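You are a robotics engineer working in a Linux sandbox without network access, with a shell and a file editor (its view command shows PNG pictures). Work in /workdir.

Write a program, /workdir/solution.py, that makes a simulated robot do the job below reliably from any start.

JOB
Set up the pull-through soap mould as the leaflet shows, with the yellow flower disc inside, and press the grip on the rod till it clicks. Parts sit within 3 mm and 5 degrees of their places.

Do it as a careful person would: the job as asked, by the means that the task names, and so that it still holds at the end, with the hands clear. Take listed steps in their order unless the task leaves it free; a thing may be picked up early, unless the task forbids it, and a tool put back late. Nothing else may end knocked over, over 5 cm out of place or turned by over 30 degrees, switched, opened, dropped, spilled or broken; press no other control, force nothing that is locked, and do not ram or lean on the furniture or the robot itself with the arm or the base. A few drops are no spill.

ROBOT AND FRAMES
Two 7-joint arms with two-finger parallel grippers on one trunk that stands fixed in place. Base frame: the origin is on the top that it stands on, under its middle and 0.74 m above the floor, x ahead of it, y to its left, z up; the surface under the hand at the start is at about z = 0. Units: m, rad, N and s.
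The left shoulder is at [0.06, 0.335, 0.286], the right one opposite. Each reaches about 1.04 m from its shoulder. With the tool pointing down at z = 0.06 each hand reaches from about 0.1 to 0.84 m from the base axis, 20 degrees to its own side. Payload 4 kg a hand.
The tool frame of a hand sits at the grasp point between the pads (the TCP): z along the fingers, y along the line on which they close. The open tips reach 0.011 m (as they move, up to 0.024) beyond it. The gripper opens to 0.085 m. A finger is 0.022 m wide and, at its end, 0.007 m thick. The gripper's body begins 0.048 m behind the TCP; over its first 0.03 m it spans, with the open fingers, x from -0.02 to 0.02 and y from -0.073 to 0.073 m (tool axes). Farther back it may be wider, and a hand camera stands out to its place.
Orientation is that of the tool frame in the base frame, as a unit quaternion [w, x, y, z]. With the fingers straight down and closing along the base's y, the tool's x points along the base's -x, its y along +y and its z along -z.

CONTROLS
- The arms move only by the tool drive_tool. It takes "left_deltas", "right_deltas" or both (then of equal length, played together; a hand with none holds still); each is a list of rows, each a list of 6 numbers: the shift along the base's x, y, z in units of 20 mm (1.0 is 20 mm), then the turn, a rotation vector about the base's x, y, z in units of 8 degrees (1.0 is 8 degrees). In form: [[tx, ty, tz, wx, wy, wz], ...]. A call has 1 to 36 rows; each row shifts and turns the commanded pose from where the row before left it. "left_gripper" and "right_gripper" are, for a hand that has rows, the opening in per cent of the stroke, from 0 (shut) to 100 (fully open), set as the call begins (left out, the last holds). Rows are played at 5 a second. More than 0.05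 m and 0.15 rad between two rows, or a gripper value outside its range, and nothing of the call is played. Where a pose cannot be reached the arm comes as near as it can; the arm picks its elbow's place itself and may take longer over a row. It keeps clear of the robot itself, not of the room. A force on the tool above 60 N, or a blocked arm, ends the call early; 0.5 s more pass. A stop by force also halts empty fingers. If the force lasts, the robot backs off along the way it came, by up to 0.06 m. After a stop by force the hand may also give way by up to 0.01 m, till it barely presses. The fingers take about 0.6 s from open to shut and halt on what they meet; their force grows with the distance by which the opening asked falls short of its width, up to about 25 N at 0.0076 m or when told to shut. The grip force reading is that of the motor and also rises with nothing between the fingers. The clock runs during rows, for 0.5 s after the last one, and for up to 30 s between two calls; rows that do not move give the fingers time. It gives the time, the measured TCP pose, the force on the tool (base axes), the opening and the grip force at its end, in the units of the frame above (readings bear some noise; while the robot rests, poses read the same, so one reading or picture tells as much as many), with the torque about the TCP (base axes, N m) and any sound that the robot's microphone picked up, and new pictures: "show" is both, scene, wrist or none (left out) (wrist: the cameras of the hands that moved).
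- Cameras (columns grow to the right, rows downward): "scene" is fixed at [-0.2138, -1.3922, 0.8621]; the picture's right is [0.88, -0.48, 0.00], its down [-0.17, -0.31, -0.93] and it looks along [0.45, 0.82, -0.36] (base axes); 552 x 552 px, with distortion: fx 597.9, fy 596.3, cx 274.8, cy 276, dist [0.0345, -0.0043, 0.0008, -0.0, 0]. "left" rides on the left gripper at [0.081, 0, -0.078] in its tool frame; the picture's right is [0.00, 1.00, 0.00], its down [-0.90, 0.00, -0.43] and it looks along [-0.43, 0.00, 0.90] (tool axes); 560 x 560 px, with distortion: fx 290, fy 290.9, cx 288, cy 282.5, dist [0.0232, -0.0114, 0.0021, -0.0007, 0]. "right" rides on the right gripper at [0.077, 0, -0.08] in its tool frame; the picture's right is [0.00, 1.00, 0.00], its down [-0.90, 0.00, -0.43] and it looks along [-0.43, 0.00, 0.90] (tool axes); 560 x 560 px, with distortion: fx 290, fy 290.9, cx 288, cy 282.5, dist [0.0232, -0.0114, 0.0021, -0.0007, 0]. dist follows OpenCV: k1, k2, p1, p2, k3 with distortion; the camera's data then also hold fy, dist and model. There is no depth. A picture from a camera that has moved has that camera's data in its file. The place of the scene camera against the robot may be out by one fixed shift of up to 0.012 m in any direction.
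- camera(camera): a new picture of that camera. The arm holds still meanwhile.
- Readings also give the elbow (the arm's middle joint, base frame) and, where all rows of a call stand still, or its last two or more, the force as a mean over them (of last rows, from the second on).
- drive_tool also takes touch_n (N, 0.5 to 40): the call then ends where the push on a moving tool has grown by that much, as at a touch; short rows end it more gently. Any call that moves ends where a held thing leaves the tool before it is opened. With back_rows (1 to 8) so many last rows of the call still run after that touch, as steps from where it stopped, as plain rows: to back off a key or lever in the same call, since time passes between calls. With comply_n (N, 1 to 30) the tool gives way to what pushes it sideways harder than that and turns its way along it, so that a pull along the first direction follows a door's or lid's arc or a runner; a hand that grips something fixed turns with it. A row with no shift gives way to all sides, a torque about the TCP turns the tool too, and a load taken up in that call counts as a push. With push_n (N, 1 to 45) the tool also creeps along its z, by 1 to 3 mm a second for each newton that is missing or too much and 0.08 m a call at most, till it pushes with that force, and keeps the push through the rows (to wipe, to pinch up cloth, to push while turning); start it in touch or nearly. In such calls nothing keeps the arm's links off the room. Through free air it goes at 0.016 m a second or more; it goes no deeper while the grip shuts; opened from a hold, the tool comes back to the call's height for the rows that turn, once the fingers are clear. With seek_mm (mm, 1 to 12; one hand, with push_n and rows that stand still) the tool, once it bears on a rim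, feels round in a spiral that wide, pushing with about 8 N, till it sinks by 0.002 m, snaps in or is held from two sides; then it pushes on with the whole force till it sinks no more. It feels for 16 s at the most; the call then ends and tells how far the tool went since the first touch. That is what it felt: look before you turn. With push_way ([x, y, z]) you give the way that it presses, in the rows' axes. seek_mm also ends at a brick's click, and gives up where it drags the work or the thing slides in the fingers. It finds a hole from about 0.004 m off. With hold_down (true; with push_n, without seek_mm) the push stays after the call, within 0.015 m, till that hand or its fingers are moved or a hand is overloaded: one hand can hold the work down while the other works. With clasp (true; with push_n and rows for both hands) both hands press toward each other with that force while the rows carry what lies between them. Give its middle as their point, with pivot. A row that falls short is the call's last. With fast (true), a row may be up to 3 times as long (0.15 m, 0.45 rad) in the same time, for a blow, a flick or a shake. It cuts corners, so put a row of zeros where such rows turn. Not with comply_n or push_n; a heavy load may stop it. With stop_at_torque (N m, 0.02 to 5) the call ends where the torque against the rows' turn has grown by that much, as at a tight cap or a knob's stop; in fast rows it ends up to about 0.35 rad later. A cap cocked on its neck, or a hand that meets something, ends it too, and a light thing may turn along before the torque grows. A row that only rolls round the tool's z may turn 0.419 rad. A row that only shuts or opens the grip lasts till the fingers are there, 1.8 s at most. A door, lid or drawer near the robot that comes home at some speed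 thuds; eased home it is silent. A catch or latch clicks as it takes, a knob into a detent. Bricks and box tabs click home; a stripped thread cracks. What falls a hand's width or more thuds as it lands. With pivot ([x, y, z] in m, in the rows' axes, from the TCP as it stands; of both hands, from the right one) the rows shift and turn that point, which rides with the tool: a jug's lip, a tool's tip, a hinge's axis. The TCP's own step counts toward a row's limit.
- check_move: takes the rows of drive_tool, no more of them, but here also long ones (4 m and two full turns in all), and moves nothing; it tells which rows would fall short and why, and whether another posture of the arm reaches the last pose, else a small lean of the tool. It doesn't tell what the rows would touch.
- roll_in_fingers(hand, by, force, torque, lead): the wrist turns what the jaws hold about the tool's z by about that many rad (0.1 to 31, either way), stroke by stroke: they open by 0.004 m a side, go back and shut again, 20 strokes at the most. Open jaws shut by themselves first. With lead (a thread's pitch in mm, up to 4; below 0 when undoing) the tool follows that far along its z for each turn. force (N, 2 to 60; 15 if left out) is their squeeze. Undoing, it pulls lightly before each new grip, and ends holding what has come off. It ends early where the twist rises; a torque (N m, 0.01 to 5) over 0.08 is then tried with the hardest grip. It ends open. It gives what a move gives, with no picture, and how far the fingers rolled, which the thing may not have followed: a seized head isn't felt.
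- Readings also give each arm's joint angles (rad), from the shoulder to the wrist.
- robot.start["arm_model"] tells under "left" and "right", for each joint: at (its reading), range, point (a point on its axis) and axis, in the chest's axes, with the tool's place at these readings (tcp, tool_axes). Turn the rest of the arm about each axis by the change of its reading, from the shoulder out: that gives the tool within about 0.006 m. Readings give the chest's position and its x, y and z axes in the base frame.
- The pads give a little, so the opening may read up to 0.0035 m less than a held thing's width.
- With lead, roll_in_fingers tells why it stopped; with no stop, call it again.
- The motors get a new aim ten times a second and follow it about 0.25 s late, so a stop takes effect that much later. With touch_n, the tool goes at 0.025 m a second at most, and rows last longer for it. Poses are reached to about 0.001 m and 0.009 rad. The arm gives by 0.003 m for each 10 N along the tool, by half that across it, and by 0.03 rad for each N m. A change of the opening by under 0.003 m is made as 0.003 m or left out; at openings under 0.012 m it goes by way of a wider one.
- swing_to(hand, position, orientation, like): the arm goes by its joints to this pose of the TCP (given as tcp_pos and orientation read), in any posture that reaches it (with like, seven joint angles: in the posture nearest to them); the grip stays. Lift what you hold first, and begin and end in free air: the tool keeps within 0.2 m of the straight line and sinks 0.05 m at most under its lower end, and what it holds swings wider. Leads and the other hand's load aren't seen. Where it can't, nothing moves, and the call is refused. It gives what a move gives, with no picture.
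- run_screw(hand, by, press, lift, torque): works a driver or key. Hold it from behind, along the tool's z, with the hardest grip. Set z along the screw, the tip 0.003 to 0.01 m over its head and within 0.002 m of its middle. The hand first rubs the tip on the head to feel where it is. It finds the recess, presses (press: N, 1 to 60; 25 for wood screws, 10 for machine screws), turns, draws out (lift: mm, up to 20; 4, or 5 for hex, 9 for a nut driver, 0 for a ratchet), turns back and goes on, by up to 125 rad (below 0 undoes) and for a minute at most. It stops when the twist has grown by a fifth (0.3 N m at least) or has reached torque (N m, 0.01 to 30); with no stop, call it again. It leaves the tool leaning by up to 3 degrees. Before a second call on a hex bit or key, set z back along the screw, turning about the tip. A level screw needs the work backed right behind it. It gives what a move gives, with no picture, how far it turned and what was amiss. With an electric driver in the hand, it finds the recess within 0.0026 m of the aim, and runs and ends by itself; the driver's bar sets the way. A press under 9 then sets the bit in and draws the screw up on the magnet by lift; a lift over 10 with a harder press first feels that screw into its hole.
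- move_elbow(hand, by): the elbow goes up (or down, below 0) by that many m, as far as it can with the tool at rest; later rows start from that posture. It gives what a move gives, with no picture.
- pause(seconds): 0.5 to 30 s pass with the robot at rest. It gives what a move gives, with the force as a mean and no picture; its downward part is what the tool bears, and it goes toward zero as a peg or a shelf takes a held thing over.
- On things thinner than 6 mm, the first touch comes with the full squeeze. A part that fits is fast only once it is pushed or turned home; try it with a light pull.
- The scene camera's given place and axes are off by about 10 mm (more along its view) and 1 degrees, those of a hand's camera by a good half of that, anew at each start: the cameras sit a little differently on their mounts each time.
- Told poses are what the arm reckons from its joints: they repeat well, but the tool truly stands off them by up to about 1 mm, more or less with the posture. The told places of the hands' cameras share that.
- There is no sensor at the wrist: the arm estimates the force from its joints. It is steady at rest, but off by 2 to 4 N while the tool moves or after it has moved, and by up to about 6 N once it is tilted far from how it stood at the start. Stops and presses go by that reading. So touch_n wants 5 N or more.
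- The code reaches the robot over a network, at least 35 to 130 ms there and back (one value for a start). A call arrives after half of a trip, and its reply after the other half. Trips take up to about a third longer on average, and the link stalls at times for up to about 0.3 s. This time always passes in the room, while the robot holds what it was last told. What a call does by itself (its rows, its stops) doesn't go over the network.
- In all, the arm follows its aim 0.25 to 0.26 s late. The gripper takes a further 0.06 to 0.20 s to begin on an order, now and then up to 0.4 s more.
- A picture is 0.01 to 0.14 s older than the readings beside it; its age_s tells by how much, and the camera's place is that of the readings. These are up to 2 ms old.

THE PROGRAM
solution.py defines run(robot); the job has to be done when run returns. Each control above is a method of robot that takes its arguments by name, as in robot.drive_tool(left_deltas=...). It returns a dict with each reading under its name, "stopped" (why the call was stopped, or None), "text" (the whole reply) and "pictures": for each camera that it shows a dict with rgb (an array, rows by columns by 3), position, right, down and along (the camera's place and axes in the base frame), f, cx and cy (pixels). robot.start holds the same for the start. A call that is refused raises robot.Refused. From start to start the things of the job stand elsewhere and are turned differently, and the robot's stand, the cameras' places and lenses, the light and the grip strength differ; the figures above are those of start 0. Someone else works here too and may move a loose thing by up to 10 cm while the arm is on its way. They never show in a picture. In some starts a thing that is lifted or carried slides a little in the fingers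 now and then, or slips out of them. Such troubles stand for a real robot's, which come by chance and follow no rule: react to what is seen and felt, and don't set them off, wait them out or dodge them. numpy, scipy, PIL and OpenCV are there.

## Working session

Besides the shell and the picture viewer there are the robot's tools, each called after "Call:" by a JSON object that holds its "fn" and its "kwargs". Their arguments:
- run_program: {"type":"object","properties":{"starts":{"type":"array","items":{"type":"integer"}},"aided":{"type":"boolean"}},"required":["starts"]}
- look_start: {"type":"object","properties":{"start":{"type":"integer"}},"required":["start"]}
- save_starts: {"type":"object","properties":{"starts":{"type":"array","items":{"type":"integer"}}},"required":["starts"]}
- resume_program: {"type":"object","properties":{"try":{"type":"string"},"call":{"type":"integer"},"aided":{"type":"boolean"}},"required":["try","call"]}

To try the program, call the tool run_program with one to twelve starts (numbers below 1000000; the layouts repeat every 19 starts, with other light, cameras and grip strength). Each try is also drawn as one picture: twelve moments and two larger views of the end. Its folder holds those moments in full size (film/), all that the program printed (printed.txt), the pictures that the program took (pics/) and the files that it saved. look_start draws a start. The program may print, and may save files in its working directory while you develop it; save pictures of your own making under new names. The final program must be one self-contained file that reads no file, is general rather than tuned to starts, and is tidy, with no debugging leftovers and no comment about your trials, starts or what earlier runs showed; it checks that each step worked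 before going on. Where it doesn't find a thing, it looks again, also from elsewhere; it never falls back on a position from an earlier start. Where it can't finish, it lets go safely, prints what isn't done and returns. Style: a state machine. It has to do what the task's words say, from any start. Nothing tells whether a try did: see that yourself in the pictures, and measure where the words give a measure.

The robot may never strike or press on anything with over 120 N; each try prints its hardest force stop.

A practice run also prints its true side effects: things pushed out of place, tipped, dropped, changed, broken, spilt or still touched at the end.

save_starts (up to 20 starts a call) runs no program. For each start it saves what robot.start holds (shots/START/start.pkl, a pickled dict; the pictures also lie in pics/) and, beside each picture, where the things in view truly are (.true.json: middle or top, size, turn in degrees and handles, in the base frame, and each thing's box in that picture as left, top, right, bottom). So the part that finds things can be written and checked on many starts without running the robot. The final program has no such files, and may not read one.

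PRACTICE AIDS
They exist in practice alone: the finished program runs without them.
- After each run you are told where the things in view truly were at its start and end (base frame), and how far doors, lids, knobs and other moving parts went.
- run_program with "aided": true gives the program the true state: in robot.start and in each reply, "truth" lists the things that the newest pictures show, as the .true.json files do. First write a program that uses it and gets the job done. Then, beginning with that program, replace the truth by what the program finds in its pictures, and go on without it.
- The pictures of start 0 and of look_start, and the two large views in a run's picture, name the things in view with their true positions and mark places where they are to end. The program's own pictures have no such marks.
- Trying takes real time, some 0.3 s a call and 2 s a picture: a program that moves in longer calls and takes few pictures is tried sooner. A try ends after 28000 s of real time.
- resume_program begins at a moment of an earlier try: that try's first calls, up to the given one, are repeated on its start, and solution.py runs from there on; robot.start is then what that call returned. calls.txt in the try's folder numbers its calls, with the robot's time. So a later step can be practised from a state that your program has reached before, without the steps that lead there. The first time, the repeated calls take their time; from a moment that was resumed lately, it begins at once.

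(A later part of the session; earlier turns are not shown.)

View /workdir/runs/046_start134/film.png

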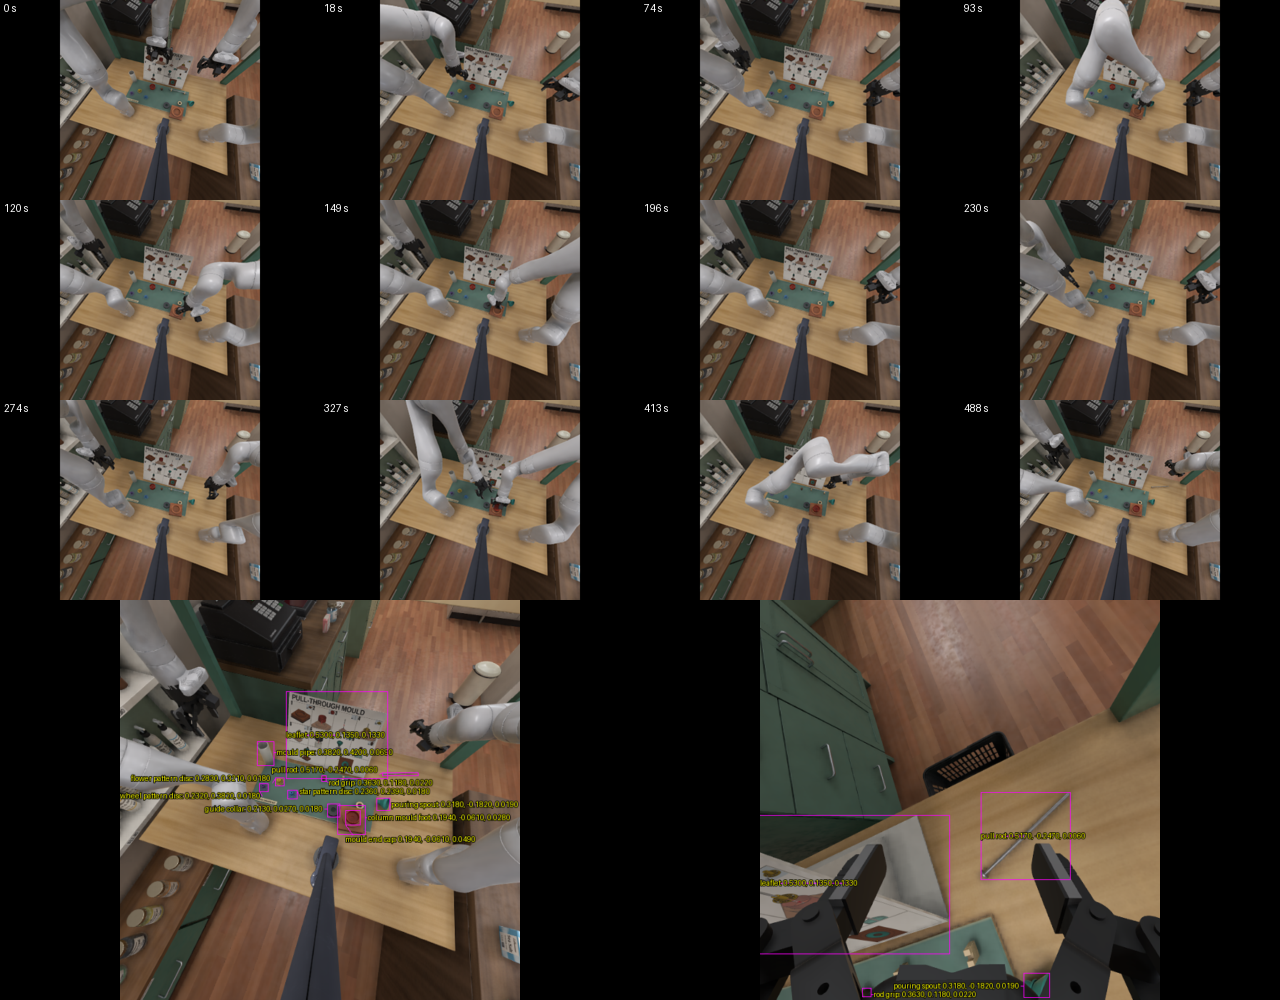

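```bash
cd /workdir && cp solution.py final_046.py && cp -r src src_046 && cat runs/046_start134/calls.txt | awk '{printf "%s:%s:%s  ", $1,$2,substr($4,1,5)} NR%8==0{print ""}'; echo; ls runs/046_start134/pics | grep png | tr '\n' ' '; cat src/f_hand.py
```

```text
1:1.3:drive  2:2.5:drive  3:5.3:swing  4:7.5:swing  5:7.7:camer  6:12.8:swing  7:13.0:camer  8:18.2:swing  
9:18.4:camer  10:21.1:swing  11:21.2:camer  12:23.4:swing  13:26.5:swing  14:26.7:camer  15:32.1:swing  16:32.2:camer  
17:37.8:swing  18:37.9:camer  19:40.3:swing  20:40.5:camer  21:42.8:swing  22:74.0:drive  23:78.4:swing  24:80.7:swing  
25:83.0:swing  26:84.6:swing  27:84.7:camer  28:87.0:drive  29:87.2:camer  30:88.9:drive  31:89.0:camer  32:89.9:drive  
33:91.3:drive  34:93.2:drive  35:94.6:drive  36:95.4:drive  37:97.1:drive  38:98.5:drive  39:100.1:drive  40:101.1:drive  
41:103.6:swing  42:105.4:swing  43:107.6:swing  44:119.8:swing  45:119.9:camer  46:125.6:swing  47:125.7:camer  48:129.9:swing  
49:130.1:camer  50:134.8:drive  51:140.4:swing  52:140.5:camer  53:142.8:drive  54:142.9:camer  55:144.7:drive  56:144.8:camer  
57:145.8:drive  58:147.2:drive  59:148.8:drive  60:150.0:drive  61:151.2:drive  62:152.1:drive  63:153.9:drive  64:155.4:drive  
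65:156.4:drive  66:158.2:drive  67:169.6:swing  68:169.7:camer  69:182.3:swing  70:182.4:camer  71:187.0:swing  72:187.1:camer  
73:195.7:swing  74:197.1:drive  75:200.1:swing  76:202.2:swing  77:204.3:swing  78:204.4:camer  79:206.8:drive  80:206.9:camer  
81:208.6:drive  82:208.7:camer  83:209.6:drive  84:211.1:drive  85:212.7:drive  86:214.0:drive  87:215.4:drive  88:216.2:drive  
89:218.1:drive  90:219.5:drive  91:221.1:drive  92:222.2:drive  93:225.5:swing  94:227.9:swing  95:230.4:swing  96:233.2:swing  
97:245.9:swing  98:246.1:camer  99:260.1:swing  100:260.2:camer  101:265.6:swing  102:265.7:camer  103:274.1:swing  104:274.2:camer  
105:287.0:swing  106:287.1:camer  107:293.5:swing  108:293.6:camer  109:299.3:drive  110:301.8:swing  111:304.1:swing  112:306.2:swing  
113:306.4:camer  114:308.6:drive  115:308.8:camer  116:310.5:drive  117:310.6:camer  118:311.5:drive  119:312.9:drive  120:315.1:drive  
121:319.1:swing  122:323.6:swing  123:327.2:swing  124:327.3:camer  125:330.8:swing  126:332.4:swing  127:332.6:camer  128:332.7:camer  
129:334.9:drive  130:335.7:drive  131:336.5:drive  132:337.3:drive  133:339.1:drive  134:339.9:drive  135:340.7:drive  136:341.6:drive  
137:342.4:drive  138:343.2:drive  139:344.1:drive  140:344.9:drive  141:345.7:drive  142:346.5:drive  143:347.4:drive  144:348.6:drive  
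145:350.8:drive  146:352.0:drive  147:357.2:swing  148:360.3:swing  149:362.4:swing  150:371.3:swing  151:371.4:camer  152:376.4:swing  
153:376.6:camer  154:382.2:swing  155:383.8:swing  156:385.4:swing  157:387.0:drive  158:389.9:swing  159:392.1:swing  160:394.8:swing  
161:397.5:swing  162:398.8:swing  163:398.9:camer  164:401.2:drive  165:401.3:camer  166:403.1:drive  167:403.2:camer  168:404.1:drive  
169:405.5:drive  170:407.9:drive  171:409.1:drive  172:409.9:drive  173:411.6:drive  174:413.2:drive  175:414.2:drive  176:418.0:swing  
177:420.9:swing  178:423.7:swing  179:424.9:swing  180:429.1:swing  181:432.5:swing  182:433.8:swing  183:434.8:swing  184:434.9:camer  
185:448.9:swing  186:449.2:camer  187:454.4:swing  188:454.6:camer  189:462.6:drive  190:467.2:swing  191:467.4:camer  192:469.7:drive  
193:469.8:camer  194:471.5:drive  195:471.6:camer  196:472.5:drive  197:473.7:drive  198:475.9:drive  199:480.3:swing  200:482.2:swing  
201:483.4:drive  202:484.2:drive  203:485.1:drive  204:486.1:drive  205:487.7:drive  
000_left.png 000_right.png 000_scene.png 006_left.png 009_left.png 012_left.png 014_left.png 018_right.png 021_right.png 024_right.png 026_right.png 035_left.png 038_left.png 040_left.png 058_right.png 060_right.png 063_right.png 067_right.png 069_right.png 071_right.png 086_right.png 089_right.png 091_right.png 098_left.png 101_left.png 103_left.png 122_right.png 125_right.png 127_right.png 130_right.png 132_right.png 135_right.png 140_right.png 142_right.png 145_right.png 153_left.png 156_left.png 157_right.png 182_right.png 184_right.png 195_left.png 197_left.png 199_left.png 217_right.png 220_right.png 222_right.png 225_right.png 227_right.png 229_right.png 

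# ----------------------------------------------------------------------------
# One arm
# ----------------------------------------------------------------------------

TOUCHED, LET_GO = "as much as was asked", "left the tool"
GIVE = 0.0002       # how far the arm gives sideways, in m for each N
FIRM, HARDEST = 20, 45      # presses, in N


class Trouble(Exception):
    """A step did not go as planned."""


class Refusal(Trouble):
    """The robot refused a call, and nothing moved."""


class Blocked(Trouble):
    """No free way was found for an arm."""


class Missing(Trouble):
    """A thing is not where it was thought to be."""

    def __init__(self, name, why):
        super().__init__(f"the {name} {why}")
        self.name = name


def lined_up(body, place, axis):
    """The body's pose at this place and along this axis, turned as little as can be."""
    return pose(place, swing(body.axis, axis) @ body.pose[:3, :3])


class Hand:
    """An arm with its gripper, its camera and its load; readings is shared by both arms."""

    def __init__(self, robot, readings, side):
        self.robot, self.readings, self.side = robot, readings, side
        self.outward = 1 if side == "left" else -1
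        self.kinematics = Kinematics(robot.start, side)
        self.lens = Lens()
        self.load, self.grasp, self.width, self.way_out = None, None, 0, []
        self.clicks = 0

    def reading(self, name):
        return np.array(self.readings[f"{self.side}_{name}"], float)

    @property
    def pose(self):
        return pose(self.reading("tcp_pos"), Rotation.from_quat(np.roll(self.reading("orientation"), -1)).as_matrix())

    @property
    def posture(self):
        return self.reading("joint angles")

    @property
    def opening(self):
        return float(self.reading("opening"))

    def boxes(self):
        """The hand as blocks in the base frame."""
        tool = self.pose
        return [Block(tool @ frame, half) for frame, half in hand_boxes(self.opening)]

    def limbs(self):
        """The arm as blocks in the base frame."""
        tool, points, _ = (a[0] for a in self.kinematics.forward(self.posture[None]))
        joints = [self.kinematics.shoulder * [1, 1, 0], points[1], points[3], points[5], apply(tool, -0.145 * UP)]
        return [Block(pose((a + b) / 2, swing(UP, unit(b - a))), (0.048, 0.048, norm(b - a) / 2 + end))
                for a, b, end in zip(joints, joints[1:], (0, 0.05, 0.05, 0))]

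    def bulk(self, postures):
        """The arm and its hand in these postures as obstacles."""
        tools, centres, radii = self.kinematics.links(postures)
        return [Balls(centres.reshape(-1, 3), np.tile(radii, len(postures)))] + [
            Block.between((-0.055, -0.075, -0.17), (0.1, 0.075, 0.025), tool) for tool in tools]

    def points(self, opening=None, pitch=0.02):
        """Points on the hand and its load in the tool frame."""
        points = hand_points(self.opening if opening is None else opening, pitch)
        return np.vstack([points, apply(self.grasp, self.load.shape.skin)]) if self.load else points

    def bringing(self, where):
        """The tool pose that puts the load there."""
        return where @ inverse(self.grasp)

    def call(self, control, **arguments):
        """Use a control; gives why it was stopped, unless that or a lost load is a Trouble.

        Fingers that have lost their load may have shut on the standing rod, so they are opened again at once.
        """
        try:
            reply = getattr(self.robot, control)(**arguments)
        except self.robot.Refused as refusal:
            raise Refusal(f"{control} was refused: {refusal}") from None
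        self.readings.update(reply)
        self.clicks += any(sound in str(reply.get("heard")) for sound in ("click", "snap"))
        stopped = reply["stopped"] or ""
        if self.load:
            self.load.pose = self.pose @ self.grasp
            if self.opening < min(self.width - 0.0035, 0.008) or LET_GO in stopped:
                body, self.load = self.load, None
                self.set_fingers(self.width + 0.004)
                raise Missing(body.name, "slipped out of the fingers")
        if stopped and LET_GO not in stopped and TOUCHED not in stopped:
            raise Trouble(f"the {self.side} arm {stopped}")
        return stopped

    def picture(self):
        self.call("camera", camera=self.side)
        return self.readings["pictures"][self.side]

    def rows(self, rows, **options):
        return self.call("drive_tool", **{f"{self.side}_deltas": np.asarray(rows, float).tolist()}, **options)

    def drive(self, goal, pace=0.01, **options):
        """Go straight to the goal by so many m a row; tells whether a touch ended the move."""
        for _ in range(3):
            tool = self.pose
            shift, turn = goal[:3, 3] - tool[:3, 3], rotation_vector(goal[:3, :3] @ tool[:3, :3].T)
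            count = min(int(max(norm(shift) / pace, norm(turn) / 0.06)) + 1, 36)
            stopped = self.rows([np.r_[shift / 0.02, np.degrees(turn) / 8] / count] * count, **options)
            if LET_GO not in stopped:
                break
        return TOUCHED in stopped

    def lower(self, guide, heights, axis):
        """Take the load down through these heights on the guide's axis, putting its lower end right at each."""
        for step, height in enumerate(heights):
            goal = self.bringing(lined_up(self.load, guide.at(height), axis))
            if self.drive(shifted(self.pose, guide.at(height) - self.load.place) if step else goal, touch_n=10):
                raise Trouble(f"the {self.load.name} caught on its way down")

    def set_fingers(self, opening):
        self.rows(np.zeros((2, 6)), **{f"{self.side}_gripper": float(np.clip(100 * opening / STROKE, 0, 100))})

    def push(self, level, least):
        """Press down step by step: till a click, or till the hand rests at this level with at least so many N.

        Under load the arm bows sideways. Each step makes up for that, and the load is taken off the way it came.
        """
        start, idle, clicks = self.pose[:3, 3], self.reading("force"), self.clicks
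        place, aim, force = start, start, np.zeros(3)
        while self.clicks == clicks and force[2] < HARDEST and place[2] > level - 0.005 and aim[2] > level - 0.025:
            step = np.r_[(start - place + GIVE * force)[:2], -0.0015]
            self.rows([np.r_[step / 0.02, 0, 0, 0]])
            sunk = place[2] - self.pose[2, 3]
            place, aim, force = self.pose[:3, 3], aim + step, self.reading("force") - idle
            if force[2] > least and sunk < 0.0006 and place[2] < level + 0.0015:
                break
        self.drive(shifted(self.pose, place - aim))

    def withdraw(self):
        """Go back out of the work the way that was noted on entering it."""
        while self.way_out:
            self.drive(self.way_out.pop())

    def swing(self, q, splits=4):
        """Go to this posture by the joints, in halves if the robot will not do it at once."""
        tool = self.kinematics.forward(q[None])[0][0]
        orientation = np.roll(Rotation.from_matrix(tool[:3, :3]).as_quat(), 1)
        try:
            for _ in range(2):
                if not self.call("swing_to", hand=self.side, position=tool[:3, 3].tolist(),
                                 orientation=orientation.tolist(), like=q.tolist()):
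                    return
        except Refusal:
            if not splits:
                raise
            self.swing((self.posture + q) / 2, splits - 1)
            self.swing(q, splits - 1)

    def swing_along(self, path):
        """Go through the postures, in pieces short enough for the tool to run nearly straight."""
        for start, goal in zip(path, path[1:]):
            places = self.kinematics.forward(np.linspace(start, goal, 9))[0][:, :3, 3]
            bow = np.linalg.norm(places - np.linspace(places[0], places[-1], 9), axis=1).max()
            for q in np.linspace(start, goal, int(np.sqrt(bow / 0.045)) + 2)[1:]:
                self.swing(q)
```

```bash
cd /workdir && cat src/d_find.py; cat dev_stub.py dev_resume.py
```

```text
# ----------------------------------------------------------------------------
# Finding things
# ----------------------------------------------------------------------------

BENCH = ((0.04, 0.66), (-0.44, 0.68))
FOUND = 0.3         # the share of a thing's edges that has to show
# The tilts, in degrees, at which each thing can come to rest.
RESTS = {"cap": (0, 90, 180), "disc": (0, 20, 135, 180), "pipe": (0, 90), "collar": (0, 20, 90, 180),
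         "spout": (0, 63, 180), "grip": (0, 82, 180)}


class Outline:
    """Tells how much of a thing's colour its outline takes in, less the other colours, at poses near a first one."""

    def __init__(self, body, views, votes, margin):
        self.shape, self.sights = body.shape, []
        for view, image in zip(views, votes):
            eye = view.pose[:3, 3]
            scale = view.matrix[0, 0] / norm(body.middle - eye)
            pixels = view.project(apply(body.pose, body.shape.skin))
            low = np.maximum(pixels.min(axis=0) - margin * scale, 0)
            high = np.minimum(pixels.max(axis=0) + margin * scale, image.shape[::-1])
            if (high - low).min() > 5:
                step = np.sqrt((high - low).prod() / (5000 if body.name in ("rod", "board", "leaflet") else 700))
                grid = np.mgrid[low[0]:high[0]:step, low[1]:high[1]:step].reshape(2, -1).T
                weights = sample(image, grid[:, None])[:, 0] * (step / scale) ** 2
                if weights.any():
                    self.sights.append((eye, view.rays(grid[weights != 0]), weights[weights != 0]))

    def area(self, where):
        return sum(weights[np.isfinite(self.shape.hit(apply(inverse(where), eye), rays @ where[:3, :3]))].sum()
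                   for eye, rays, weights in self.sights)

    def settle(self, body, step):
        """Slide and turn the body to the best pose, by first steps of so many m; gives the area.

        Only the rod may also rise and tip.
        """
        middle, first = body.middle, body.pose
        arm = max(body.shape.radius, body.shape.height / 2)
        count = 5 if body.name == "rod" else 2 if body.shape.plate is None and not round(body.tilt) % 180 else 3

        def placed(values):
            x, y, turn, z, tip = np.pad(values, (0, 5 - count))
            axes = rotation((turn * UP + tip * np.cross(UP, first[:3, 2])) / arm)
            return pose(middle + [x, y, z], axes) @ shifted(first, -middle)

        options = {"initial_simplex": step * np.eye(count + 1, count, -1),
                   "xatol": step / 8, "fatol": np.inf, "maxfev": 25 * count}
        best = minimize(lambda x: -self.area(placed(x)), np.zeros(count), method="Nelder-Mead", options=options)
        body.pose = placed(best.x)
        return -best.fun


def find_sheet(name, views):
    """The board or the leaflet, or None."""
    slope = about("y", LEAFLET_SLOPE * (name == "leaflet"))
    body = Body(name, pose((0.4, 0.1, 0), slope))
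    outline = Outline(body, views, [view.votes(name) for view in views], 1.0)
    places = np.mgrid[0.2:0.7:0.1, -0.2:0.5:0.1, 0:1].reshape(3, -1).T
    body.pose = max((pose(place, slope) for place in places), key=outline.area)
    if max(outline.settle(body, step) for step in (0.04, 0.01)) < 0.02:
        return None
    fit([body.expect((30, 30, 0.1), (0.01, 0.01, 5))], views, (12, 6, 3), play=0.008)
    return body


def attitudes(name):
    """The ways in which a thing may stand or lie, in groups that look alike."""
    if name == "foot":
        return [[about("z", yaw) for yaw in range(0, 90, 10)]]
    step = 12 if name == "pipe" else 30
    return [[about("z", yaw) @ about("y", tilt) for yaw in range(0, 360 if tilt % 180 else 1, step)]
            for tilt in RESTS.get(name, (0,))]


def tally(views, images, places):
    """For each row of places, the mean of each view's image there, summed over the views."""
    chunks = np.array_split(places, len(places) // 30000 + 1)
    return np.concatenate([sum(sample(image, view.project(chunk)).mean(axis=1) for image, view in zip(images, views))
                           for chunk in chunks])


def spread(images, size):
    return [cv2.dilate(image, np.ones((size, size))) for image in images]


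def guesses(name, views, votes, levels):
    """A few poses for each way of resting on the given levels at which the thing's colour fills its shape."""
    shape = SHAPES[name]
    grid = np.mgrid[slice(*BENCH[0], 0.005), slice(*BENCH[1], 0.005), 0:1].reshape(3, -1).T
    points = np.unique((shape.surface(0.012, 6, 0.003) - UP * shape.height / 2).round(3), axis=0)
    narrow, wide, found = spread(votes, 3), spread(votes, 15), []
    for group in attitudes(name):
        resting = -((shape.skin - UP * shape.height / 2) @ group[0].T)[:, 2].min() + 0.004 * (name == "foot")
        middles = np.vstack([grid + UP * (resting + level) for level in levels])
        strength = tally(views, wide, middles[:, None])
        likely = np.argsort(-strength)[:900]
        middles = middles[likely[strength[likely] > 0]]
        if not len(middles):
            continue
        scores = np.array([tally(views, narrow, middles[:, None] + points @ axes.T) for axes in group])
        for _ in range(2):
            turn, place = np.unravel_index(scores.argmax(), scores.shape)
            if scores[turn, place] < -0.4 * len(views):
                break
            found.append(Body(name, pose(middles[place] - group[turn][:, 2] * shape.height / 2, group[turn])))
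            near = np.linalg.norm(middles - middles[place], axis=1) < max(0.02, shape.height / 4)
            alike = np.array([axes[:, 2] @ group[turn][:, 2] > 0.5 for axes in group])
            scores[np.ix_(alike, near)] = -np.inf
    return found


def rod_guesses(views, votes):
    """Poses, lying or leaning and either way round, at which the rod would follow a streak in all views."""
    half = SHAPES["rod"].height / 2
    grid = np.mgrid[slice(*BENCH[0], 0.004), slice(*BENCH[1], 0.004), 0.003:0.08:0.004].reshape(3, -1).T
    likely = grid[np.argsort(-tally(views, spread(votes, 3), grid[:, None]))[:1000]]
    middles, aims = RANDOM.choice(likely, (2, 30000)) + RANDOM.normal(0, MM, (2, 30000, 3))
    axes, found = unit(aims - middles), []
    lines = middles[:, None] + axes[:, None] * np.linspace(-half, half, 30)[:, None]
    scores = np.where(lines[..., 2].min(axis=1) > -0.003, tally(views, votes, lines), -np.inf)
    while scores.max() > 0 and len(found) < 6:
        middle, axis = middles[scores.argmax()], axes[scores.argmax()]
        found += [Body("rod", pose(middle - half * way, swing(UP, way))) for way in (axis, -axis)]
        scores[np.linalg.norm(np.cross(middles - middle, axis), axis=1) < 0.01] = -np.inf
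    return found


def best_views(body, views, count):
    """The views that show most of the body."""
    points = apply(body.pose, body.shape.skin[::5])

    def merit(view):
        shown = view.within(view.project(points), 5) & ~view.hidden(points)
        return shown.mean() / norm(view.pose[:3, 3] - body.middle) ** 0.5

    return sorted(views, key=merit, reverse=True)[:count]


def sketches(name, views, others=(), levels=(0, BOARD_TOP)):
    """The likeliest poses of a thing by its colour and outline alone, best first."""
    votes = [view.votes(name, others) for view in views]
    bodies = rod_guesses(views, votes) if name == "rod" else guesses(name, views, votes, levels)
    areas = [Outline(body, views, votes, 0.012).settle(body, 0.003 if name == "rod" else 0.006) for body in bodies]
    return [bodies[i] for i in np.argsort(areas)[::-1][:6] if areas[i] >= min(max(areas) / 2, max(areas) - 0.001)]


def find(name, views, others, fixed):
    """The thing as the views show it, on the bench and outside the fixed obstacles; or None."""
    trials = sketches(name, views, others)
    for body in trials:
        fit([body.expect((12, 12, 5), (15, 15, 15))], best_views(body, views, 4), (7, 5, 3, 2, 2), others, play=MM)
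    possible = [body for body in trials
                if body.lowest > -0.003 and all(block.distance(body.middle) > 0 for block in fixed)]
    return max((body for body in possible if body.support > FOUND and body.evidence > 8), default=None,
               key=lambda body: body.evidence * (1.3 if body.tilt < 30 else 1))
import sys; sys.path.insert(0,'/workdir')
from dbg import *
@quiet
def run(robot):
    robot=Spy(robot); hook(robot,dump=True); Job(robot).run()
import sys; sys.path.insert(0,'/workdir')
from dbg import *
import os,glob
@quiet
def run(robot):
    robot=Spy(robot); hook(robot,dump=True)
    path,stop=open('/workdir/resume.txt').read().split()
    job,state=load(robot,path)
    if stop!='-':
        f=job.choose
        def choose():
            if len(job.stack)>=int(stop) and job.checked: return None
            return f()
        job.choose=choose
    run_from(job,state)
```

```bash
cd /workdir && cat dbg.py spy.py; cat src/e_plan.py
```

```text
# development hooks: overlays and state dumps
import sys; sys.path.insert(0,'/workdir')
import core
from core import *
from spy import Spy
from dv import draw,NAMES
import pickle,time,functools
np.set_printoptions(suppress=True,linewidth=200)
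N=[0]
def mm(v): return (np.asarray(v)*1000).round(1).tolist()
def hook(robot,pics=True,dump=False):
    def report(tag,job,bodies,before,views):
        N[0]+=1
        s='  %s%d #%d'%(tag,N[0],robot.n)
        for b,p in zip(bodies,before):
            t=next((t for n,t in robot.truth.items() if NAMES.get(n)==b.name),None)
            s+=' | %s d%s %.1f° t%.1f s%.2f/%d'%(b.name,mm(b.middle-apply(p,UP*b.shape.height/2)),angle(b.axis,p[:3,2]),b.tilt,b.support,b.seen)
            if t: s+=' err%s T%d'%(mm(b.middle-t['centre']),t['tilt'])
        print(s.replace(', ',' '))
        if pics and tag=='fit':
            c=bodies[0].at(0.01) if len(bodies)<2 or bodies[0].name!='foot' else bodies[1].at(bodies[1].shape.height*.7)
            for i,v in enumerate(views):
                im=draw(v,list(bodies),float(np.clip(norm(v.pose[:3,3]-c)*12,1.0,3)),c,others=list(job.things.values()))
                cv2.imwrite('fit%03d_%d.jpg'%(N[0],i),im)
            if dump: pickle.dump(dict(views=[light(v) for v in views],names=[b.name for b in bodies],before=before,things={n:b.pose for n,b in job.things.items()},truth=dict(robot.truth)),open('fit%03d.pkl'%N[0],'wb'))
    orig=Job.refit
    def refit(self,bodies,views,*a,**k):
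        before=[b.pose.copy() for b in bodies]; r=orig(self,bodies,views,*a,**k); report('fit',self,bodies,before,views); return r
    Job.refit=refit
    fa=core.fit_among
    def fit_among(body,trials,views,others):
        fa(body,trials,views,others); report('among',None,[body],[trials[0]],views)
    core.fit_among=fit_among
    t0=time.time()
    for st in STATES:
        def wrap(f):
            @functools.wraps(f)
            def g(self):
                save(self,'s%04d'%robot.n,f.__name__)
                print('== %s %s %s #%d t%.0f real %.0f'%(f.__name__,self.name,self.hand and self.hand.side,robot.n,self.hands[0].readings['t'],time.time()-t0))
                return f(self)
            return g
        if hasattr(Job,st): setattr(Job,st,wrap(getattr(Job,st)))
STATES='orient search level_foot fetch carry aim seat press inspect recover finish give_up set_aside'.split()
def light(v):
    v=copy.copy(v); v.image=v.image.astype(np.uint8); v.likenesses={}; v.tint=v.brightness=v.grid=None; v.lens=copy.copy(v.lens); return v
def heavy(v):
    v.image=v.image.astype(np.float32); logs=np.log(cv2.GaussianBlur(v.image,(0,0),0.8)+8)
    v.tint,v.brightness=logs[...,::2]-logs[...,1:2],logs.mean(axis=2); v.grid=np.mgrid[2:560:4,2:560:4][::-1].reshape(2,-1).T; return v
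def save(job,name,state):
    if job.board is None: return
    own={k:v for k,v in vars(job).items() if k not in('robot','hands','things','board','leaflet','hand') and not callable(v)}
    pickle.dump(dict(things={n:b.pose for n,b in job.things.items()},board=job.board.pose,leaflet=job.leaflet.pose,own=own,state=state,hand=job.hand and job.hand.side,
        hands=[(h.lens,h.load and h.load.name,h.grasp,h.way_out) for h in job.hands],n=job.robot.n,readings={k:v for k,v in job.hands[0].readings.items() if k not in('pictures','truth')},arm_model=job.robot.start['arm_model']),open(name+'.pkl','wb'))
def load(robot,path):
    d=pickle.load(open(path,'rb')); robot.start.setdefault('arm_model',d['arm_model']); job=Job(robot); robot.n=d['n']
    job.things={n:Body(n,p) for n,p in d['things'].items()}; job.board=Body('board',d['board']); job.leaflet=Body('leaflet',d['leaflet'])
    for h,(l,n,g,w) in zip(job.hands,d['hands']): h.lens=l; h.load=job.things.get(n); h.grasp=g; h.way_out=w; h.width=PARTS[n].holds[0][0] if n in PARTS else 0.014
    vars(job).update(d['own']); job.hand=d['hand'] and job.hands[SIDES.index(d['hand'])]
    return job,getattr(job,d['state'])
def quiet(f):
    # keeps the log in a file so that the tool's reply stays short
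    def g(robot):
        out=sys.stdout
        with open('log.txt','w',buffering=1) as sys.stdout:
            try: f(robot)
            finally: sys.stdout=out
        L=open('log.txt').read().split('\n'); print('\n'.join(l[:150] for l in L if l and not l.startswith((' ','==','RESULT'))))
    return g
def run_from(job,state):
    job.orient=lambda: state; job.run()
# development wrapper: logs calls, keeps pictures with their state
import sys; sys.path.insert(0,'/workdir')
import core,pickle,time,numpy as np
class Spy:
    def __init__(s,robot,verbose=False):
        s._r=robot; s.start=robot.start; s.Refused=robot.Refused; s.n=0; s.verbose=verbose; s.truth={}; s.note(robot.start)
    def note(s,o):
        for t in o.get('truth') or []:
            if t['centre'][2]<0.55: s.truth[t['name']]=t
    def __getattr__(s,name):
        f=getattr(s._r,name)
        def g(**k):
            try: o=f(**k)
            except s.Refused as e:
                print('   !! refused',name,e,np.round(k.get('position',0),2)); raise
            s.n+=1; s.note(o)
            extra=[l for l in o['text'].split('\n') if not l.startswith(('t:','left_','right_','chest','head pan','left joints','right joints','picture','truth','stops so far'))]
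            if 'heard' in o['text']: extra.append(str([(a,o[a]) for a in o if 'hear' in a or 'sound' in a]))
            if name!='camera' and (extra or s.verbose): print('   #%d %s'%(s.n,name),' | '.join(extra)[:400])
            return o
        return g


# ----------------------------------------------------------------------------
# Obstacles and paths
# ----------------------------------------------------------------------------

class Block:
    """A box as an obstacle; extra is clearance that it asks for beyond the usual."""

    def __init__(self, frame, half, extra=0.0):
        self.frame, self.inward, self.half, self.extra = frame, inverse(frame), np.array(half), extra

    @classmethod
    def between(cls, low, high, frame=np.eye(4), extra=0.0):
        low, high = np.array(low), np.array(high)
        return cls(frame @ pose((low + high) / 2), (high - low) / 2, extra)

    def distance(self, points):
        over = np.abs(apply(self.inward, points)) - self.half
        return np.linalg.norm(np.maximum(over, 0), axis=-1) + np.minimum(over.max(axis=-1), 0) - self.extra


class Drum:
    """A cylinder along the z of its frame as an obstacle."""

    def __init__(self, frame, radius, low, high, extra=0.0):
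        self.inward = inverse(frame @ pose(UP * (low + high) / 2))
        self.radius, self.half, self.extra = radius, (high - low) / 2, extra

    def distance(self, points):
        local = apply(self.inward, points)
        out, over = np.hypot(local[..., 0], local[..., 1]) - self.radius, np.abs(local[..., 2]) - self.half
        return np.hypot(np.maximum(out, 0), np.maximum(over, 0)) + np.minimum(np.maximum(out, over), 0) - self.extra


class Balls:
    """An arm's links as an obstacle."""

    def __init__(self, centres, radii):
        self.centres, self.radii = centres, radii

    def distance(self, points):
        square = (points ** 2).sum(axis=-1)[..., None] - 2 * points @ self.centres.T + (self.centres ** 2).sum(axis=-1)
        return (np.sqrt(np.maximum(square, 0)) - self.radii).min(axis=-1)


def solids(body, extra=0.0):
    """A body as obstacles."""
    shape = body.shape
    drums = [Drum(body.pose, r * MM, low * MM, high * MM, extra)
             for r, low, high in DRUMS.get(body.name, [(shape.radius / MM, 0, shape.height / MM)])]
    return drums if shape.plate is None else drums + [Block.between(*shape.plate, body.pose, extra)]


def hand_points(opening, pitch):
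    """Points on the hand's surface in the tool frame."""
    return np.vstack([box_points(frame, half, pitch * (1 if half.min() < 0.012 else 1.6))
                      for frame, half in hand_boxes(opening)])


def clearances(obstacles, tools, points):
    """For each tool pose and each obstacle, the least distance of the tool's points from it, up to 5 cm."""
    placed = points @ tools[:, :3, :3].transpose(0, 2, 1) + tools[:, None, :3, 3]
    middle = (points.min(axis=0) + points.max(axis=0)) / 2
    bound = np.linalg.norm(points - middle, axis=1).max()
    middles = tools[:, :3, :3] @ middle + tools[:, :3, 3]
    least = np.full((len(tools), len(obstacles)), 0.05)
    for k, obstacle in enumerate(obstacles):
        near = obstacle.distance(middles) < bound + 0.05
        if near.any():
            least[near, k] = obstacle.distance(placed[near]).min(axis=1, initial=0.05)
    return least


def clearance(obstacles, tools, points):
    return clearances(obstacles, tools, points).min(axis=1, initial=0.05)


class Space:
    """Tells how much room one arm has, with its hand and load, among given obstacles."""

    def __init__(self, kinematics, obstacles, points):
        self.kinematics, self.obstacles, self.points = kinematics, obstacles, points
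        self.pedestal = pedestal(kinematics)

    def link_rooms(self, q):
        """For each posture, the links' distances from each obstacle, the pedestal and the hand; and the tool poses."""
        tools, centres, radii = self.kinematics.links(q)
        hand = np.concatenate([tools[:, None, :3, 3] + tools[:, None, :3, :3] @ p
                               for p in ([0, 0, -0.02], [0.06, 0, -0.1], [0, 0, -0.1])], axis=1)
        rooms = [(obstacle.distance(centres) - radii).min(axis=1) for obstacle in self.obstacles] + [
            (self.pedestal.distance(centres[:, 12:]) - radii[12:]).min(axis=1),
            np.linalg.norm(hand[:, :, None] - centres[:, None, :7], axis=3).min(axis=(1, 2)) - 0.11]
        return np.transpose(rooms), tools

    def rooms(self, q):
        """For each posture, the links' and the hand's distances from each obstacle."""
        rooms, tools = self.link_rooms(q)
        return np.hstack([rooms, clearances(self.obstacles + [self.pedestal], tools, self.points)])

    def hand_room(self, tools):
        return clearance(self.obstacles + [self.pedestal], tools, self.points)

    def options(self, runs, penalty=0.0):
        """The ways in which the arm can follow one of the runs of tool poses, best first."""
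        kinematics = self.kinematics
        hand_room = np.full(len(runs), np.inf)
        for step in reversed(range(runs.shape[1])):
            free = hand_room > MM
            hand_room[free] = np.minimum(hand_room[free], self.hand_room(runs[free, step]))
        free = np.flatnonzero(hand_room > MM)
        q, index, swivel = kinematics.solve(runs[free, 0])
        if not len(q):
            return []
        index = free[index]
        first = q = kinematics.follow(q, runs[index, 0])[0]
        good, slack, room = np.ones(len(q), bool), np.full(len(q), 0.4), np.full(len(q), 0.04)
        for step in range(runs.shape[1]):
            q, reached = kinematics.follow(q, runs[index, step], 3)
            good &= reached
            slack, room = np.minimum(slack, kinematics.slack(q)), np.minimum(room, self.link_rooms(q)[0].min(axis=1))
        cost = ((penalty + 100 * np.maximum(0.015 - hand_room, 0))[index]
                + 40 * (0.04 - room) + 5 * (0.4 - slack) + np.abs(swivel) / 80)
        good &= (slack > 0.1) & (room > 0.01)
        return [Option(cost[i], index[i], first[i]) for i in np.argsort(cost) if good[i]]

    def path(self, start, options):
        """One of the best options, and postures that lead to it by free straight lines in joint space; or None.

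        Trees grow from both ends. With time they take in worse options, and pass closer to the obstacles.
        Near an end, the path may be as close to each obstacle as that end is.
        """
        free = self.rooms(np.array([option.posture for option in options[:500]])).min(axis=1) > -0.002
        options = list(itertools.compress(options, free))
        options = options[:10] + options[10:40:3] + options[40:400:12]
        ends = np.array([start] + [option.posture for option in options])
        rooms_at_ends, margin = self.rooms(ends), 0.02

        def free_part(a, b):
            line = np.linspace(a, b, int(effort(b - a) / 0.025) + 2)
            for first in range(1, len(line), 12):
                piece = line[first:first + 12]
                needed = (rooms_at_ends - 0.002 + 0.08 * effort(piece[:, None] - ends)[..., None]).min(axis=1)
                blocked = np.flatnonzero((self.rooms(piece) < np.minimum(needed, margin)).any(axis=1))
                if len(blocked):
                    return line[1:first + blocked[0] - 1], False
            return line[1:], True

        def grow(tree, aim):
            route = tree[effort(np.array([route[-1] for route in tree]) - aim).argmin()]
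            line, whole = free_part(route[-1], aim)
            for q in line[::-8][::-1]:
                route = route + [q]
                tree.append(route)
            return route, whole

        outward, inward, waiting = [[start]], [], list(options)
        for step in range(600 if options else 0):
            margin = max(0.02 - step / 15000, 0.008)
            while waiting and waiting[0].cost < options[0].cost + 1 + (step / 60) ** 2:
                option = waiting.pop(0)
                inward.append([option, option.posture])
                if free_part(start, option.posture)[1]:
                    return option, [start, option.posture]
            tree, other = (inward, outward) if step % 2 else (outward, inward)
            near = grow(tree, self.beside(tree[RANDOM.integers(len(tree))][-1]))[0]
            far, met = grow(other, near[-1])
            if met:
                (option, *back), route = (near, far) if step % 2 else (far, near)
                route, short = route[1:] + back[-2::-1], [start]
                while route:
                    reach = next(k for k in reversed(range(len(route))) if not k or free_part(short[-1], route[k])[1])
                    short, route = short + [route[reach]], route[reach + 1:]
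                return option, short
        return None

    def beside(self, q):
        """A random posture near this one: with the joints moved anyhow, or with the tool mainly shifted up and back."""
        tool = self.kinematics.forward(q[None])[0][0]
        if RANDOM.random() < 0.3:
            q = q + RANDOM.normal(0, 0.1, 7) / JOINT_WEIGHT
        else:
            goal = shifted(tool, RANDOM.normal(0.04 * (UP - tool[:3, 2]), 0.07))
            q = self.kinematics.follow(q[None] + RANDOM.normal(0, 0.15, 7), goal[None], 2)[0][0]
        return np.clip(q, *self.kinematics.limits.T + [[0.08], [-0.08]])


Option = collections.namedtuple("Option", "cost index posture")
JOINT_WEIGHT = np.array([0.35, 0.45, 0.3, 0.4, 0.25, 0.3, 0.1])
DRUMS = {"foot": [(42.3, 0, 38)], "rod": [(8, 0, 4), (3, 0, 186)],
         "spout": [(10, 0, 14), (15, 14, 20), (21, 20, 28), (28, 28, 47)],
         **{name: [(21.5, 0, 3), (7.5, 0, 17)] for name in ("disc", "star", "wheel")}}


def effort(change):
    """About how far a change of the joint angles moves the arm, in m."""
    return np.abs(change) @ JOINT_WEIGHT


def columns(options):
    """The options' costs, indices and postures as arrays."""
    return (np.array(column) for column in zip(*options))


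def pedestal(kinematics):
    return Drum(pose(kinematics.shoulder * [1, 1, 0]), 0.048, 0, 0.3)


def standing_things(leaflet):
    """The robot's mast and the leaflet's stand; leaflet is the sheet's frame at the middle of its lower edge."""
    return [Block.between((-0.12, -0.045, 0), (0.08, 0.045, 0.14)),
            Block.between((-0.03, -0.03, 0), (0.03, 0.03, 0.85), pose((0, 0, 0.1), about("y", -11)), extra=0.005),
            Block.between((-0.006, -0.22, 0), (0.2, 0.22, 0.335), leaflet)]


def room(leaflet):
    """The bench, the shelf above it and the furniture around it."""
    shelf = leaflet[0, 3] - 0.045
    return [Block.between((-2, -2, -1), (2, 2, 0)),
            Block.between((shelf, -2, 0.6), (2, 2, 2)),
            Block.between((shelf, -2, 0.48), (2, -0.38, 2)),
            Block.between((shelf, 0.62, 0.48), (2, 2, 2)),
            Block.between((shelf + 0.22, -2, 0), (2, 2, 2)),
            Block.between((-2, -2, 0), (-0.35, 2, 2)),
            Block.between((-2, 0.71, 0), (2, 2, 2)),
            Block.between((-2, -2, 0), (2, -0.46, 0.22))]


def fixtures(board):
    """The kit's board, with the rod's cradle and the ring on it; board is the frame under the board's middle."""
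    return [Block.between((-0.13, -0.29, -0.1), (0.13, 0.29, BOARD_TOP), board),
            Drum(board @ pose((-0.02, -0.22, 0)), 0.0185, 0, 0.025, 0.002),
            *(Block(board @ pose((0.094, y, 0.019)), (0.012, 0.005, 0.019), 0.002) for y in (-0.1165, -0.244))]
```

```bash
cd /workdir && cp dev_stub.py solution.py
```

```text
(no output)
```

Call:
{"fn": "run_program", "kwargs": {"starts": [134]}}

```text
start 134: the program ran to its end; ended at 931 s after 339 calls; force stops 0; side effects: none; picture: runs/047_start134/film.png
truly, at the start (base frame, m): column mould foot middle [0.17, -0.073, 0.027], turned 91.0 degrees; mould end cap middle [0.357, 0.213, 0.023], turned 165.0 degrees; pull rod middle [0.38, -0.039, 0.032], turned 1.0 degrees; flower pattern disc middle [0.282, 0.321, 0.018], turned 2.0 degrees; mould pipe middle [0.382, 0.419, 0.069], turned 94.0 degrees; guide collar middle [0.21, 0.027, 0.018], turned -94.0 degrees; pouring spout middle [0.302, -0.174, 0.019], turned 50.0 degrees; rod grip middle [0.361, 0.118, 0.022], turned -176.0 degrees; leaflet middle [0.53, 0.135, 0.133], turned -90.0 degrees; column mould kit board middle [0.282, 0.137, 0.018], turned -89.0 degrees; star pattern disc middle [0.235, 0.239, 0.018], turned -89.0 degrees; wheel pattern disc middle [0.232, 0.383, 0.018], turned -89.0 degrees
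truly, at the end (base frame, m): column mould foot middle [0.2, -0.023, 0.028], turned 67.0 degrees; mould end cap middle [0.2, -0.023, 0.049], turned -155.0 degrees; pull rod middle [0.392, -0.007, 0.012], turned -19.0 degrees; flower pattern disc middle [0.282, 0.321, 0.018], turned 2.0 degrees; mould pipe middle [0.382, 0.419, 0.069], turned 94.0 degrees; guide collar middle [0.218, 0.068, 0.018], turned -86.0 degrees; pouring spout middle [0.302, -0.174, 0.019], turned 50.0 degrees; rod grip middle [0.361, 0.118, 0.022], turned -176.0 degrees; wheel pattern disc middle [0.232, 0.383, 0.018], turned -89.0 degrees; star pattern disc middle [0.235, 0.239, 0.018], turned -89.0 degrees
level_foot (cap): the foot slipped out of the fingers
level_foot (cap): the foot slipped out of the fingers
level_foot (cap): the foot slipped out of the fingers
fetch (cap): the cap is not where it was
carry (rod): the rod slipped out of the fingers
fetch (rod): the rod cannot be taken by either hand
fetch (rod): the rod cannot be taken by either hand
fetch (rod): the rod cannot be taken by either hand
fetch (rod): the rod cannot be taken by either hand
fetch (rod): the rod cannot be taken by either hand
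fetch (rod): the rod cannot be taken by either hand
fetch (rod): the rod cannot be taken by either hand
fetch (rod): the rod cannot be taken by either hand
fetch (rod): the rod cannot be taken by either hand
Not done: the rod, disc, pipe, collar, spout, grip.
```

```bash
cd /workdir && cp final_046.py solution.py && ls runs/047_start134 | tr '\n' ' ' | cut -c1-1500; echo; cut -c1-260 runs/047_start134/log.txt | head -150
```

```text
calls.txt film film.png fit001.pkl fit001_0.jpg fit002.pkl fit002_0.jpg fit003.pkl fit003_0.jpg fit004.pkl fit004_0.jpg fit005.pkl fit005_0.jpg fit006.pkl fit006_0.jpg fit007.pkl fit007_0.jpg fit008.pkl fit008_0.jpg fit009.pkl fit009_0.jpg fit010.pkl fit010_0.jpg fit011.pkl fit011_0.jpg fit012.pkl fit012_0.jpg fit013.pkl fit013_0.jpg fit013_1.jpg fit014.pkl fit014_0.jpg fit015.pkl fit015_0.jpg fit016.pkl fit016_0.jpg fit017.pkl fit017_0.jpg fit018.pkl fit018_0.jpg fit020.pkl fit020_0.jpg fit020_1.jpg fit021.pkl fit021_0.jpg fit021_1.jpg fit022.pkl fit022_0.jpg fit022_1.jpg fit024.pkl fit024_0.jpg fit024_1.jpg fit025.pkl fit025_0.jpg fit026.pkl fit026_0.jpg fit027.pkl fit027_0.jpg log.txt pics printed.txt s0021.pkl s0035.pkl s0040.pkl s0050.pkl s0056.pkl s0072.pkl s0077.pkl s0085.pkl s0097.pkl s0102.pkl s0108.pkl s0114.pkl s0137.pkl s0147.pkl s0152.pkl s0164.pkl s0174.pkl s0176.pkl s0187.pkl s0202.pkl s0208.pkl s0224.pkl s0226.pkl s0230.pkl s0236.pkl s0240.pkl s0246.pkl s0250.pkl s0257.pkl s0261.pkl s0269.pkl s0273.pkl s0281.pkl s0285.pkl s0294.pkl s0298.pkl s0308.pkl s0312.pkl s0321.pkl s0325.pkl s0333.pkl solution.py 

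== orient None None #0 t0 real 0
== level_foot cap None #21 t43 real 59
  fit1 #26 | foot d[0.4 0.9 -0.0] 0.3° t2.3 s0.72/512
  fit2 #28 | foot d[-0.1 0.0 0.0] 0.1° t2.3 s0.70/568
  fit3 #30 | foot d[0.3 -0.1 0.0] 0.2° t2.5 s0.64/604
   #34 drive_tool stopped in row 12 (left hand): the held thing left the tool; the commanded pose is now the measured one
level_foot (cap): the foot slipped out of the fingers
== recover cap left #35 t95 real 100
== search cap left #40 t102 real 104
== search cap left #50 t139 real 130
== level_foot cap left #56 t161 real 146
  fit4 #64 | foot d[0.2 0.3 0.0] 0.3° t1.8 s0.75/520
  fit5 #66 | foot d[0.0 -0.0 0.0] 0.2° t2.0 s0.72/572
  fit6 #68 | foot d[-0.2 -0.4 0.0] 0.1° t2.1 s0.64/602
   #71 drive_tool stopped in row 7 (left hand): the held thing left the tool; the commanded pose is now the measured one
level_foot (cap): the foot slipped out of the fingers
== recover cap left #72 t190 real 170
== search cap left #77 t197 real 174
== level_foot cap left #85 t235 real 201
  fit7 #88 | foot d[0.6 -0.1 0.0] 0.3° t2.8 s0.72/563
  fit8 #90 | foot d[-0.2 -0.1 0.0] 0.1° t2.9 s0.66/632
  fit9 #92 | foot d[0.1 -0.0 0.0] 0.0° t2.9 s0.63/677
   #96 drive_tool stopped in row 12 (right hand): the held thing left the tool; the commanded pose is now the measured one
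level_foot (cap): the foot slipped out of the fingers
== recover cap right #97 t256 real 226
== search cap right #102 t263 real 231
== search cap right #108 t288 real 249
== level_foot cap right #114 t321 real 271
  fit10 #121 | foot d[0.4 0.3 0.0] 0.1° t8.3 s0.77/577
  fit11 #123 | foot d[-0.0 0.1 0.0] 0.1° t8.4 s0.66/637
  fit12 #125 | foot d[0.2 -0.2 0.0] 0.1° t8.5 s0.61/657
  fit13 #137 | foot d[-1.2 0.2 -3.2] 0.9° t0.3 s0.77/1144
== fetch cap left #137 t379 real 319
  fit14 #145 | cap d[-0.1 0.3 0.0] 0.3° t0.2 s0.67/317
  fit15 #147 | cap d[-1.7 2.7 0.0] 0.0° t0.2 s0.03/391
fetch (cap): the cap is not where it was
== recover cap right #147 t400 real 338
== search cap right #152 t407 real 342
== fetch cap right #164 t442 real 369
  fit16 #167 | cap d[0.3 -0.5 0.0] 0.2° t0.6 s0.78/322
  fit17 #169 | cap d[-0.1 0.3 0.0] 0.1° t0.7 s0.72/380
  fit18 #171 | cap d[-0.1 -0.0 0.0] 0.1° t0.7 s0.66/423
== carry cap left #174 t467 real 392
== aim cap left #176 t473 real 399
  among19 #183 | cap d[-0.1 0.1 0.2] 0.6° t0.4 s0.57/656
  fit20 #183 | foot d[-0.3 0.9 -0.4] 0.1° t0.2 s0.62/906
  fit21 #183 | cap d[0.1 0.4 0.4] 0.6° t0.9 s0.55/254 | foot d[-0.2 0.4 -0.1] 0.0° t0.2 s0.55/910
== seat cap left #187 t494 real 425
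   #188 drive_tool stopped in row 5 (left hand): the force on the tool changed by as much as was asked; the commanded pose now lies on the row's line, as far along as the tool got
== inspect cap left #202 t509 real 445
  fit22 #208 | foot d[0.3 -1.3 -0.2] 0.2° t0.2 s0.55/885
  among23 #208 | cap d[0.3 -0.1 0.1] 1.0° t1.1 s0.68/471
  fit24 #208 | foot d[0.1 0.1 0.0] 0.0° t0.2 s0.56/886 | cap d[-0.3 0.0 -0.1] 0.1° t1.1 s0.68/469
== fetch rod left #208 t534 real 463
  fit25 #217 | rod d[-0.0 -0.3 -0.1] 0.1° t89.9 s0.63/252
  fit26 #219 | rod d[0.1 -0.5 0.0] 0.0° t89.9 s0.67/285
  fit27 #221 | rod d[0.1 0.3 -0.1] 0.1° t90.0 s0.66/274
== carry rod right #224 t569 real 491
   #225 swing_to stopped (right hand): the held thing left the tool; the commanded pose is now the measured one
carry (rod): the rod slipped out of the fingers
== recover rod right #226 t574 real 496
== search rod right #230 t578 real 499
== fetch rod right #236 t592 real 514
fetch (rod): the rod cannot be taken by either hand
== recover rod right #236 t592 real 517
== search rod right #240 t603 real 526
== fetch rod right #246 t624 real 545
fetch (rod): the rod cannot be taken by either hand
== recover rod right #246 t624 real 548
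== search rod right #250 t635 real 554
== fetch rod right #257 t660 real 577
fetch (rod): the rod cannot be taken by either hand
== recover rod right #257 t660 real 581
== search rod right #261 t672 real 587
== fetch rod right #269 t698 real 609
fetch (rod): the rod cannot be taken by either hand
== recover rod right #269 t698 real 612
== search rod right #273 t709 real 618
== fetch rod right #281 t734 real 640
fetch (rod): the rod cannot be taken by either hand
== recover rod right #281 t734 real 644
== search rod right #285 t745 real 650
== fetch rod right #294 t772 real 672
fetch (rod): the rod cannot be taken by either hand
== recover rod right #294 t772 real 675
== search rod right #298 t782 real 681
== fetch rod right #308 t813 real 708
fetch (rod): the rod cannot be taken by either hand
== recover rod right #308 t813 real 711
== search rod right #312 t826 real 718
== fetch rod right #321 t858 real 746
fetch (rod): the rod cannot be taken by either hand
== recover rod right #321 t858 real 750
== search rod right #325 t870 real 756
== fetch rod right #333 t899 real 781
fetch (rod): the rod cannot be taken by either hand
== give_up rod right #333 t899 real 784
Not done: the rod, disc, pipe, collar, spout, grip.
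```

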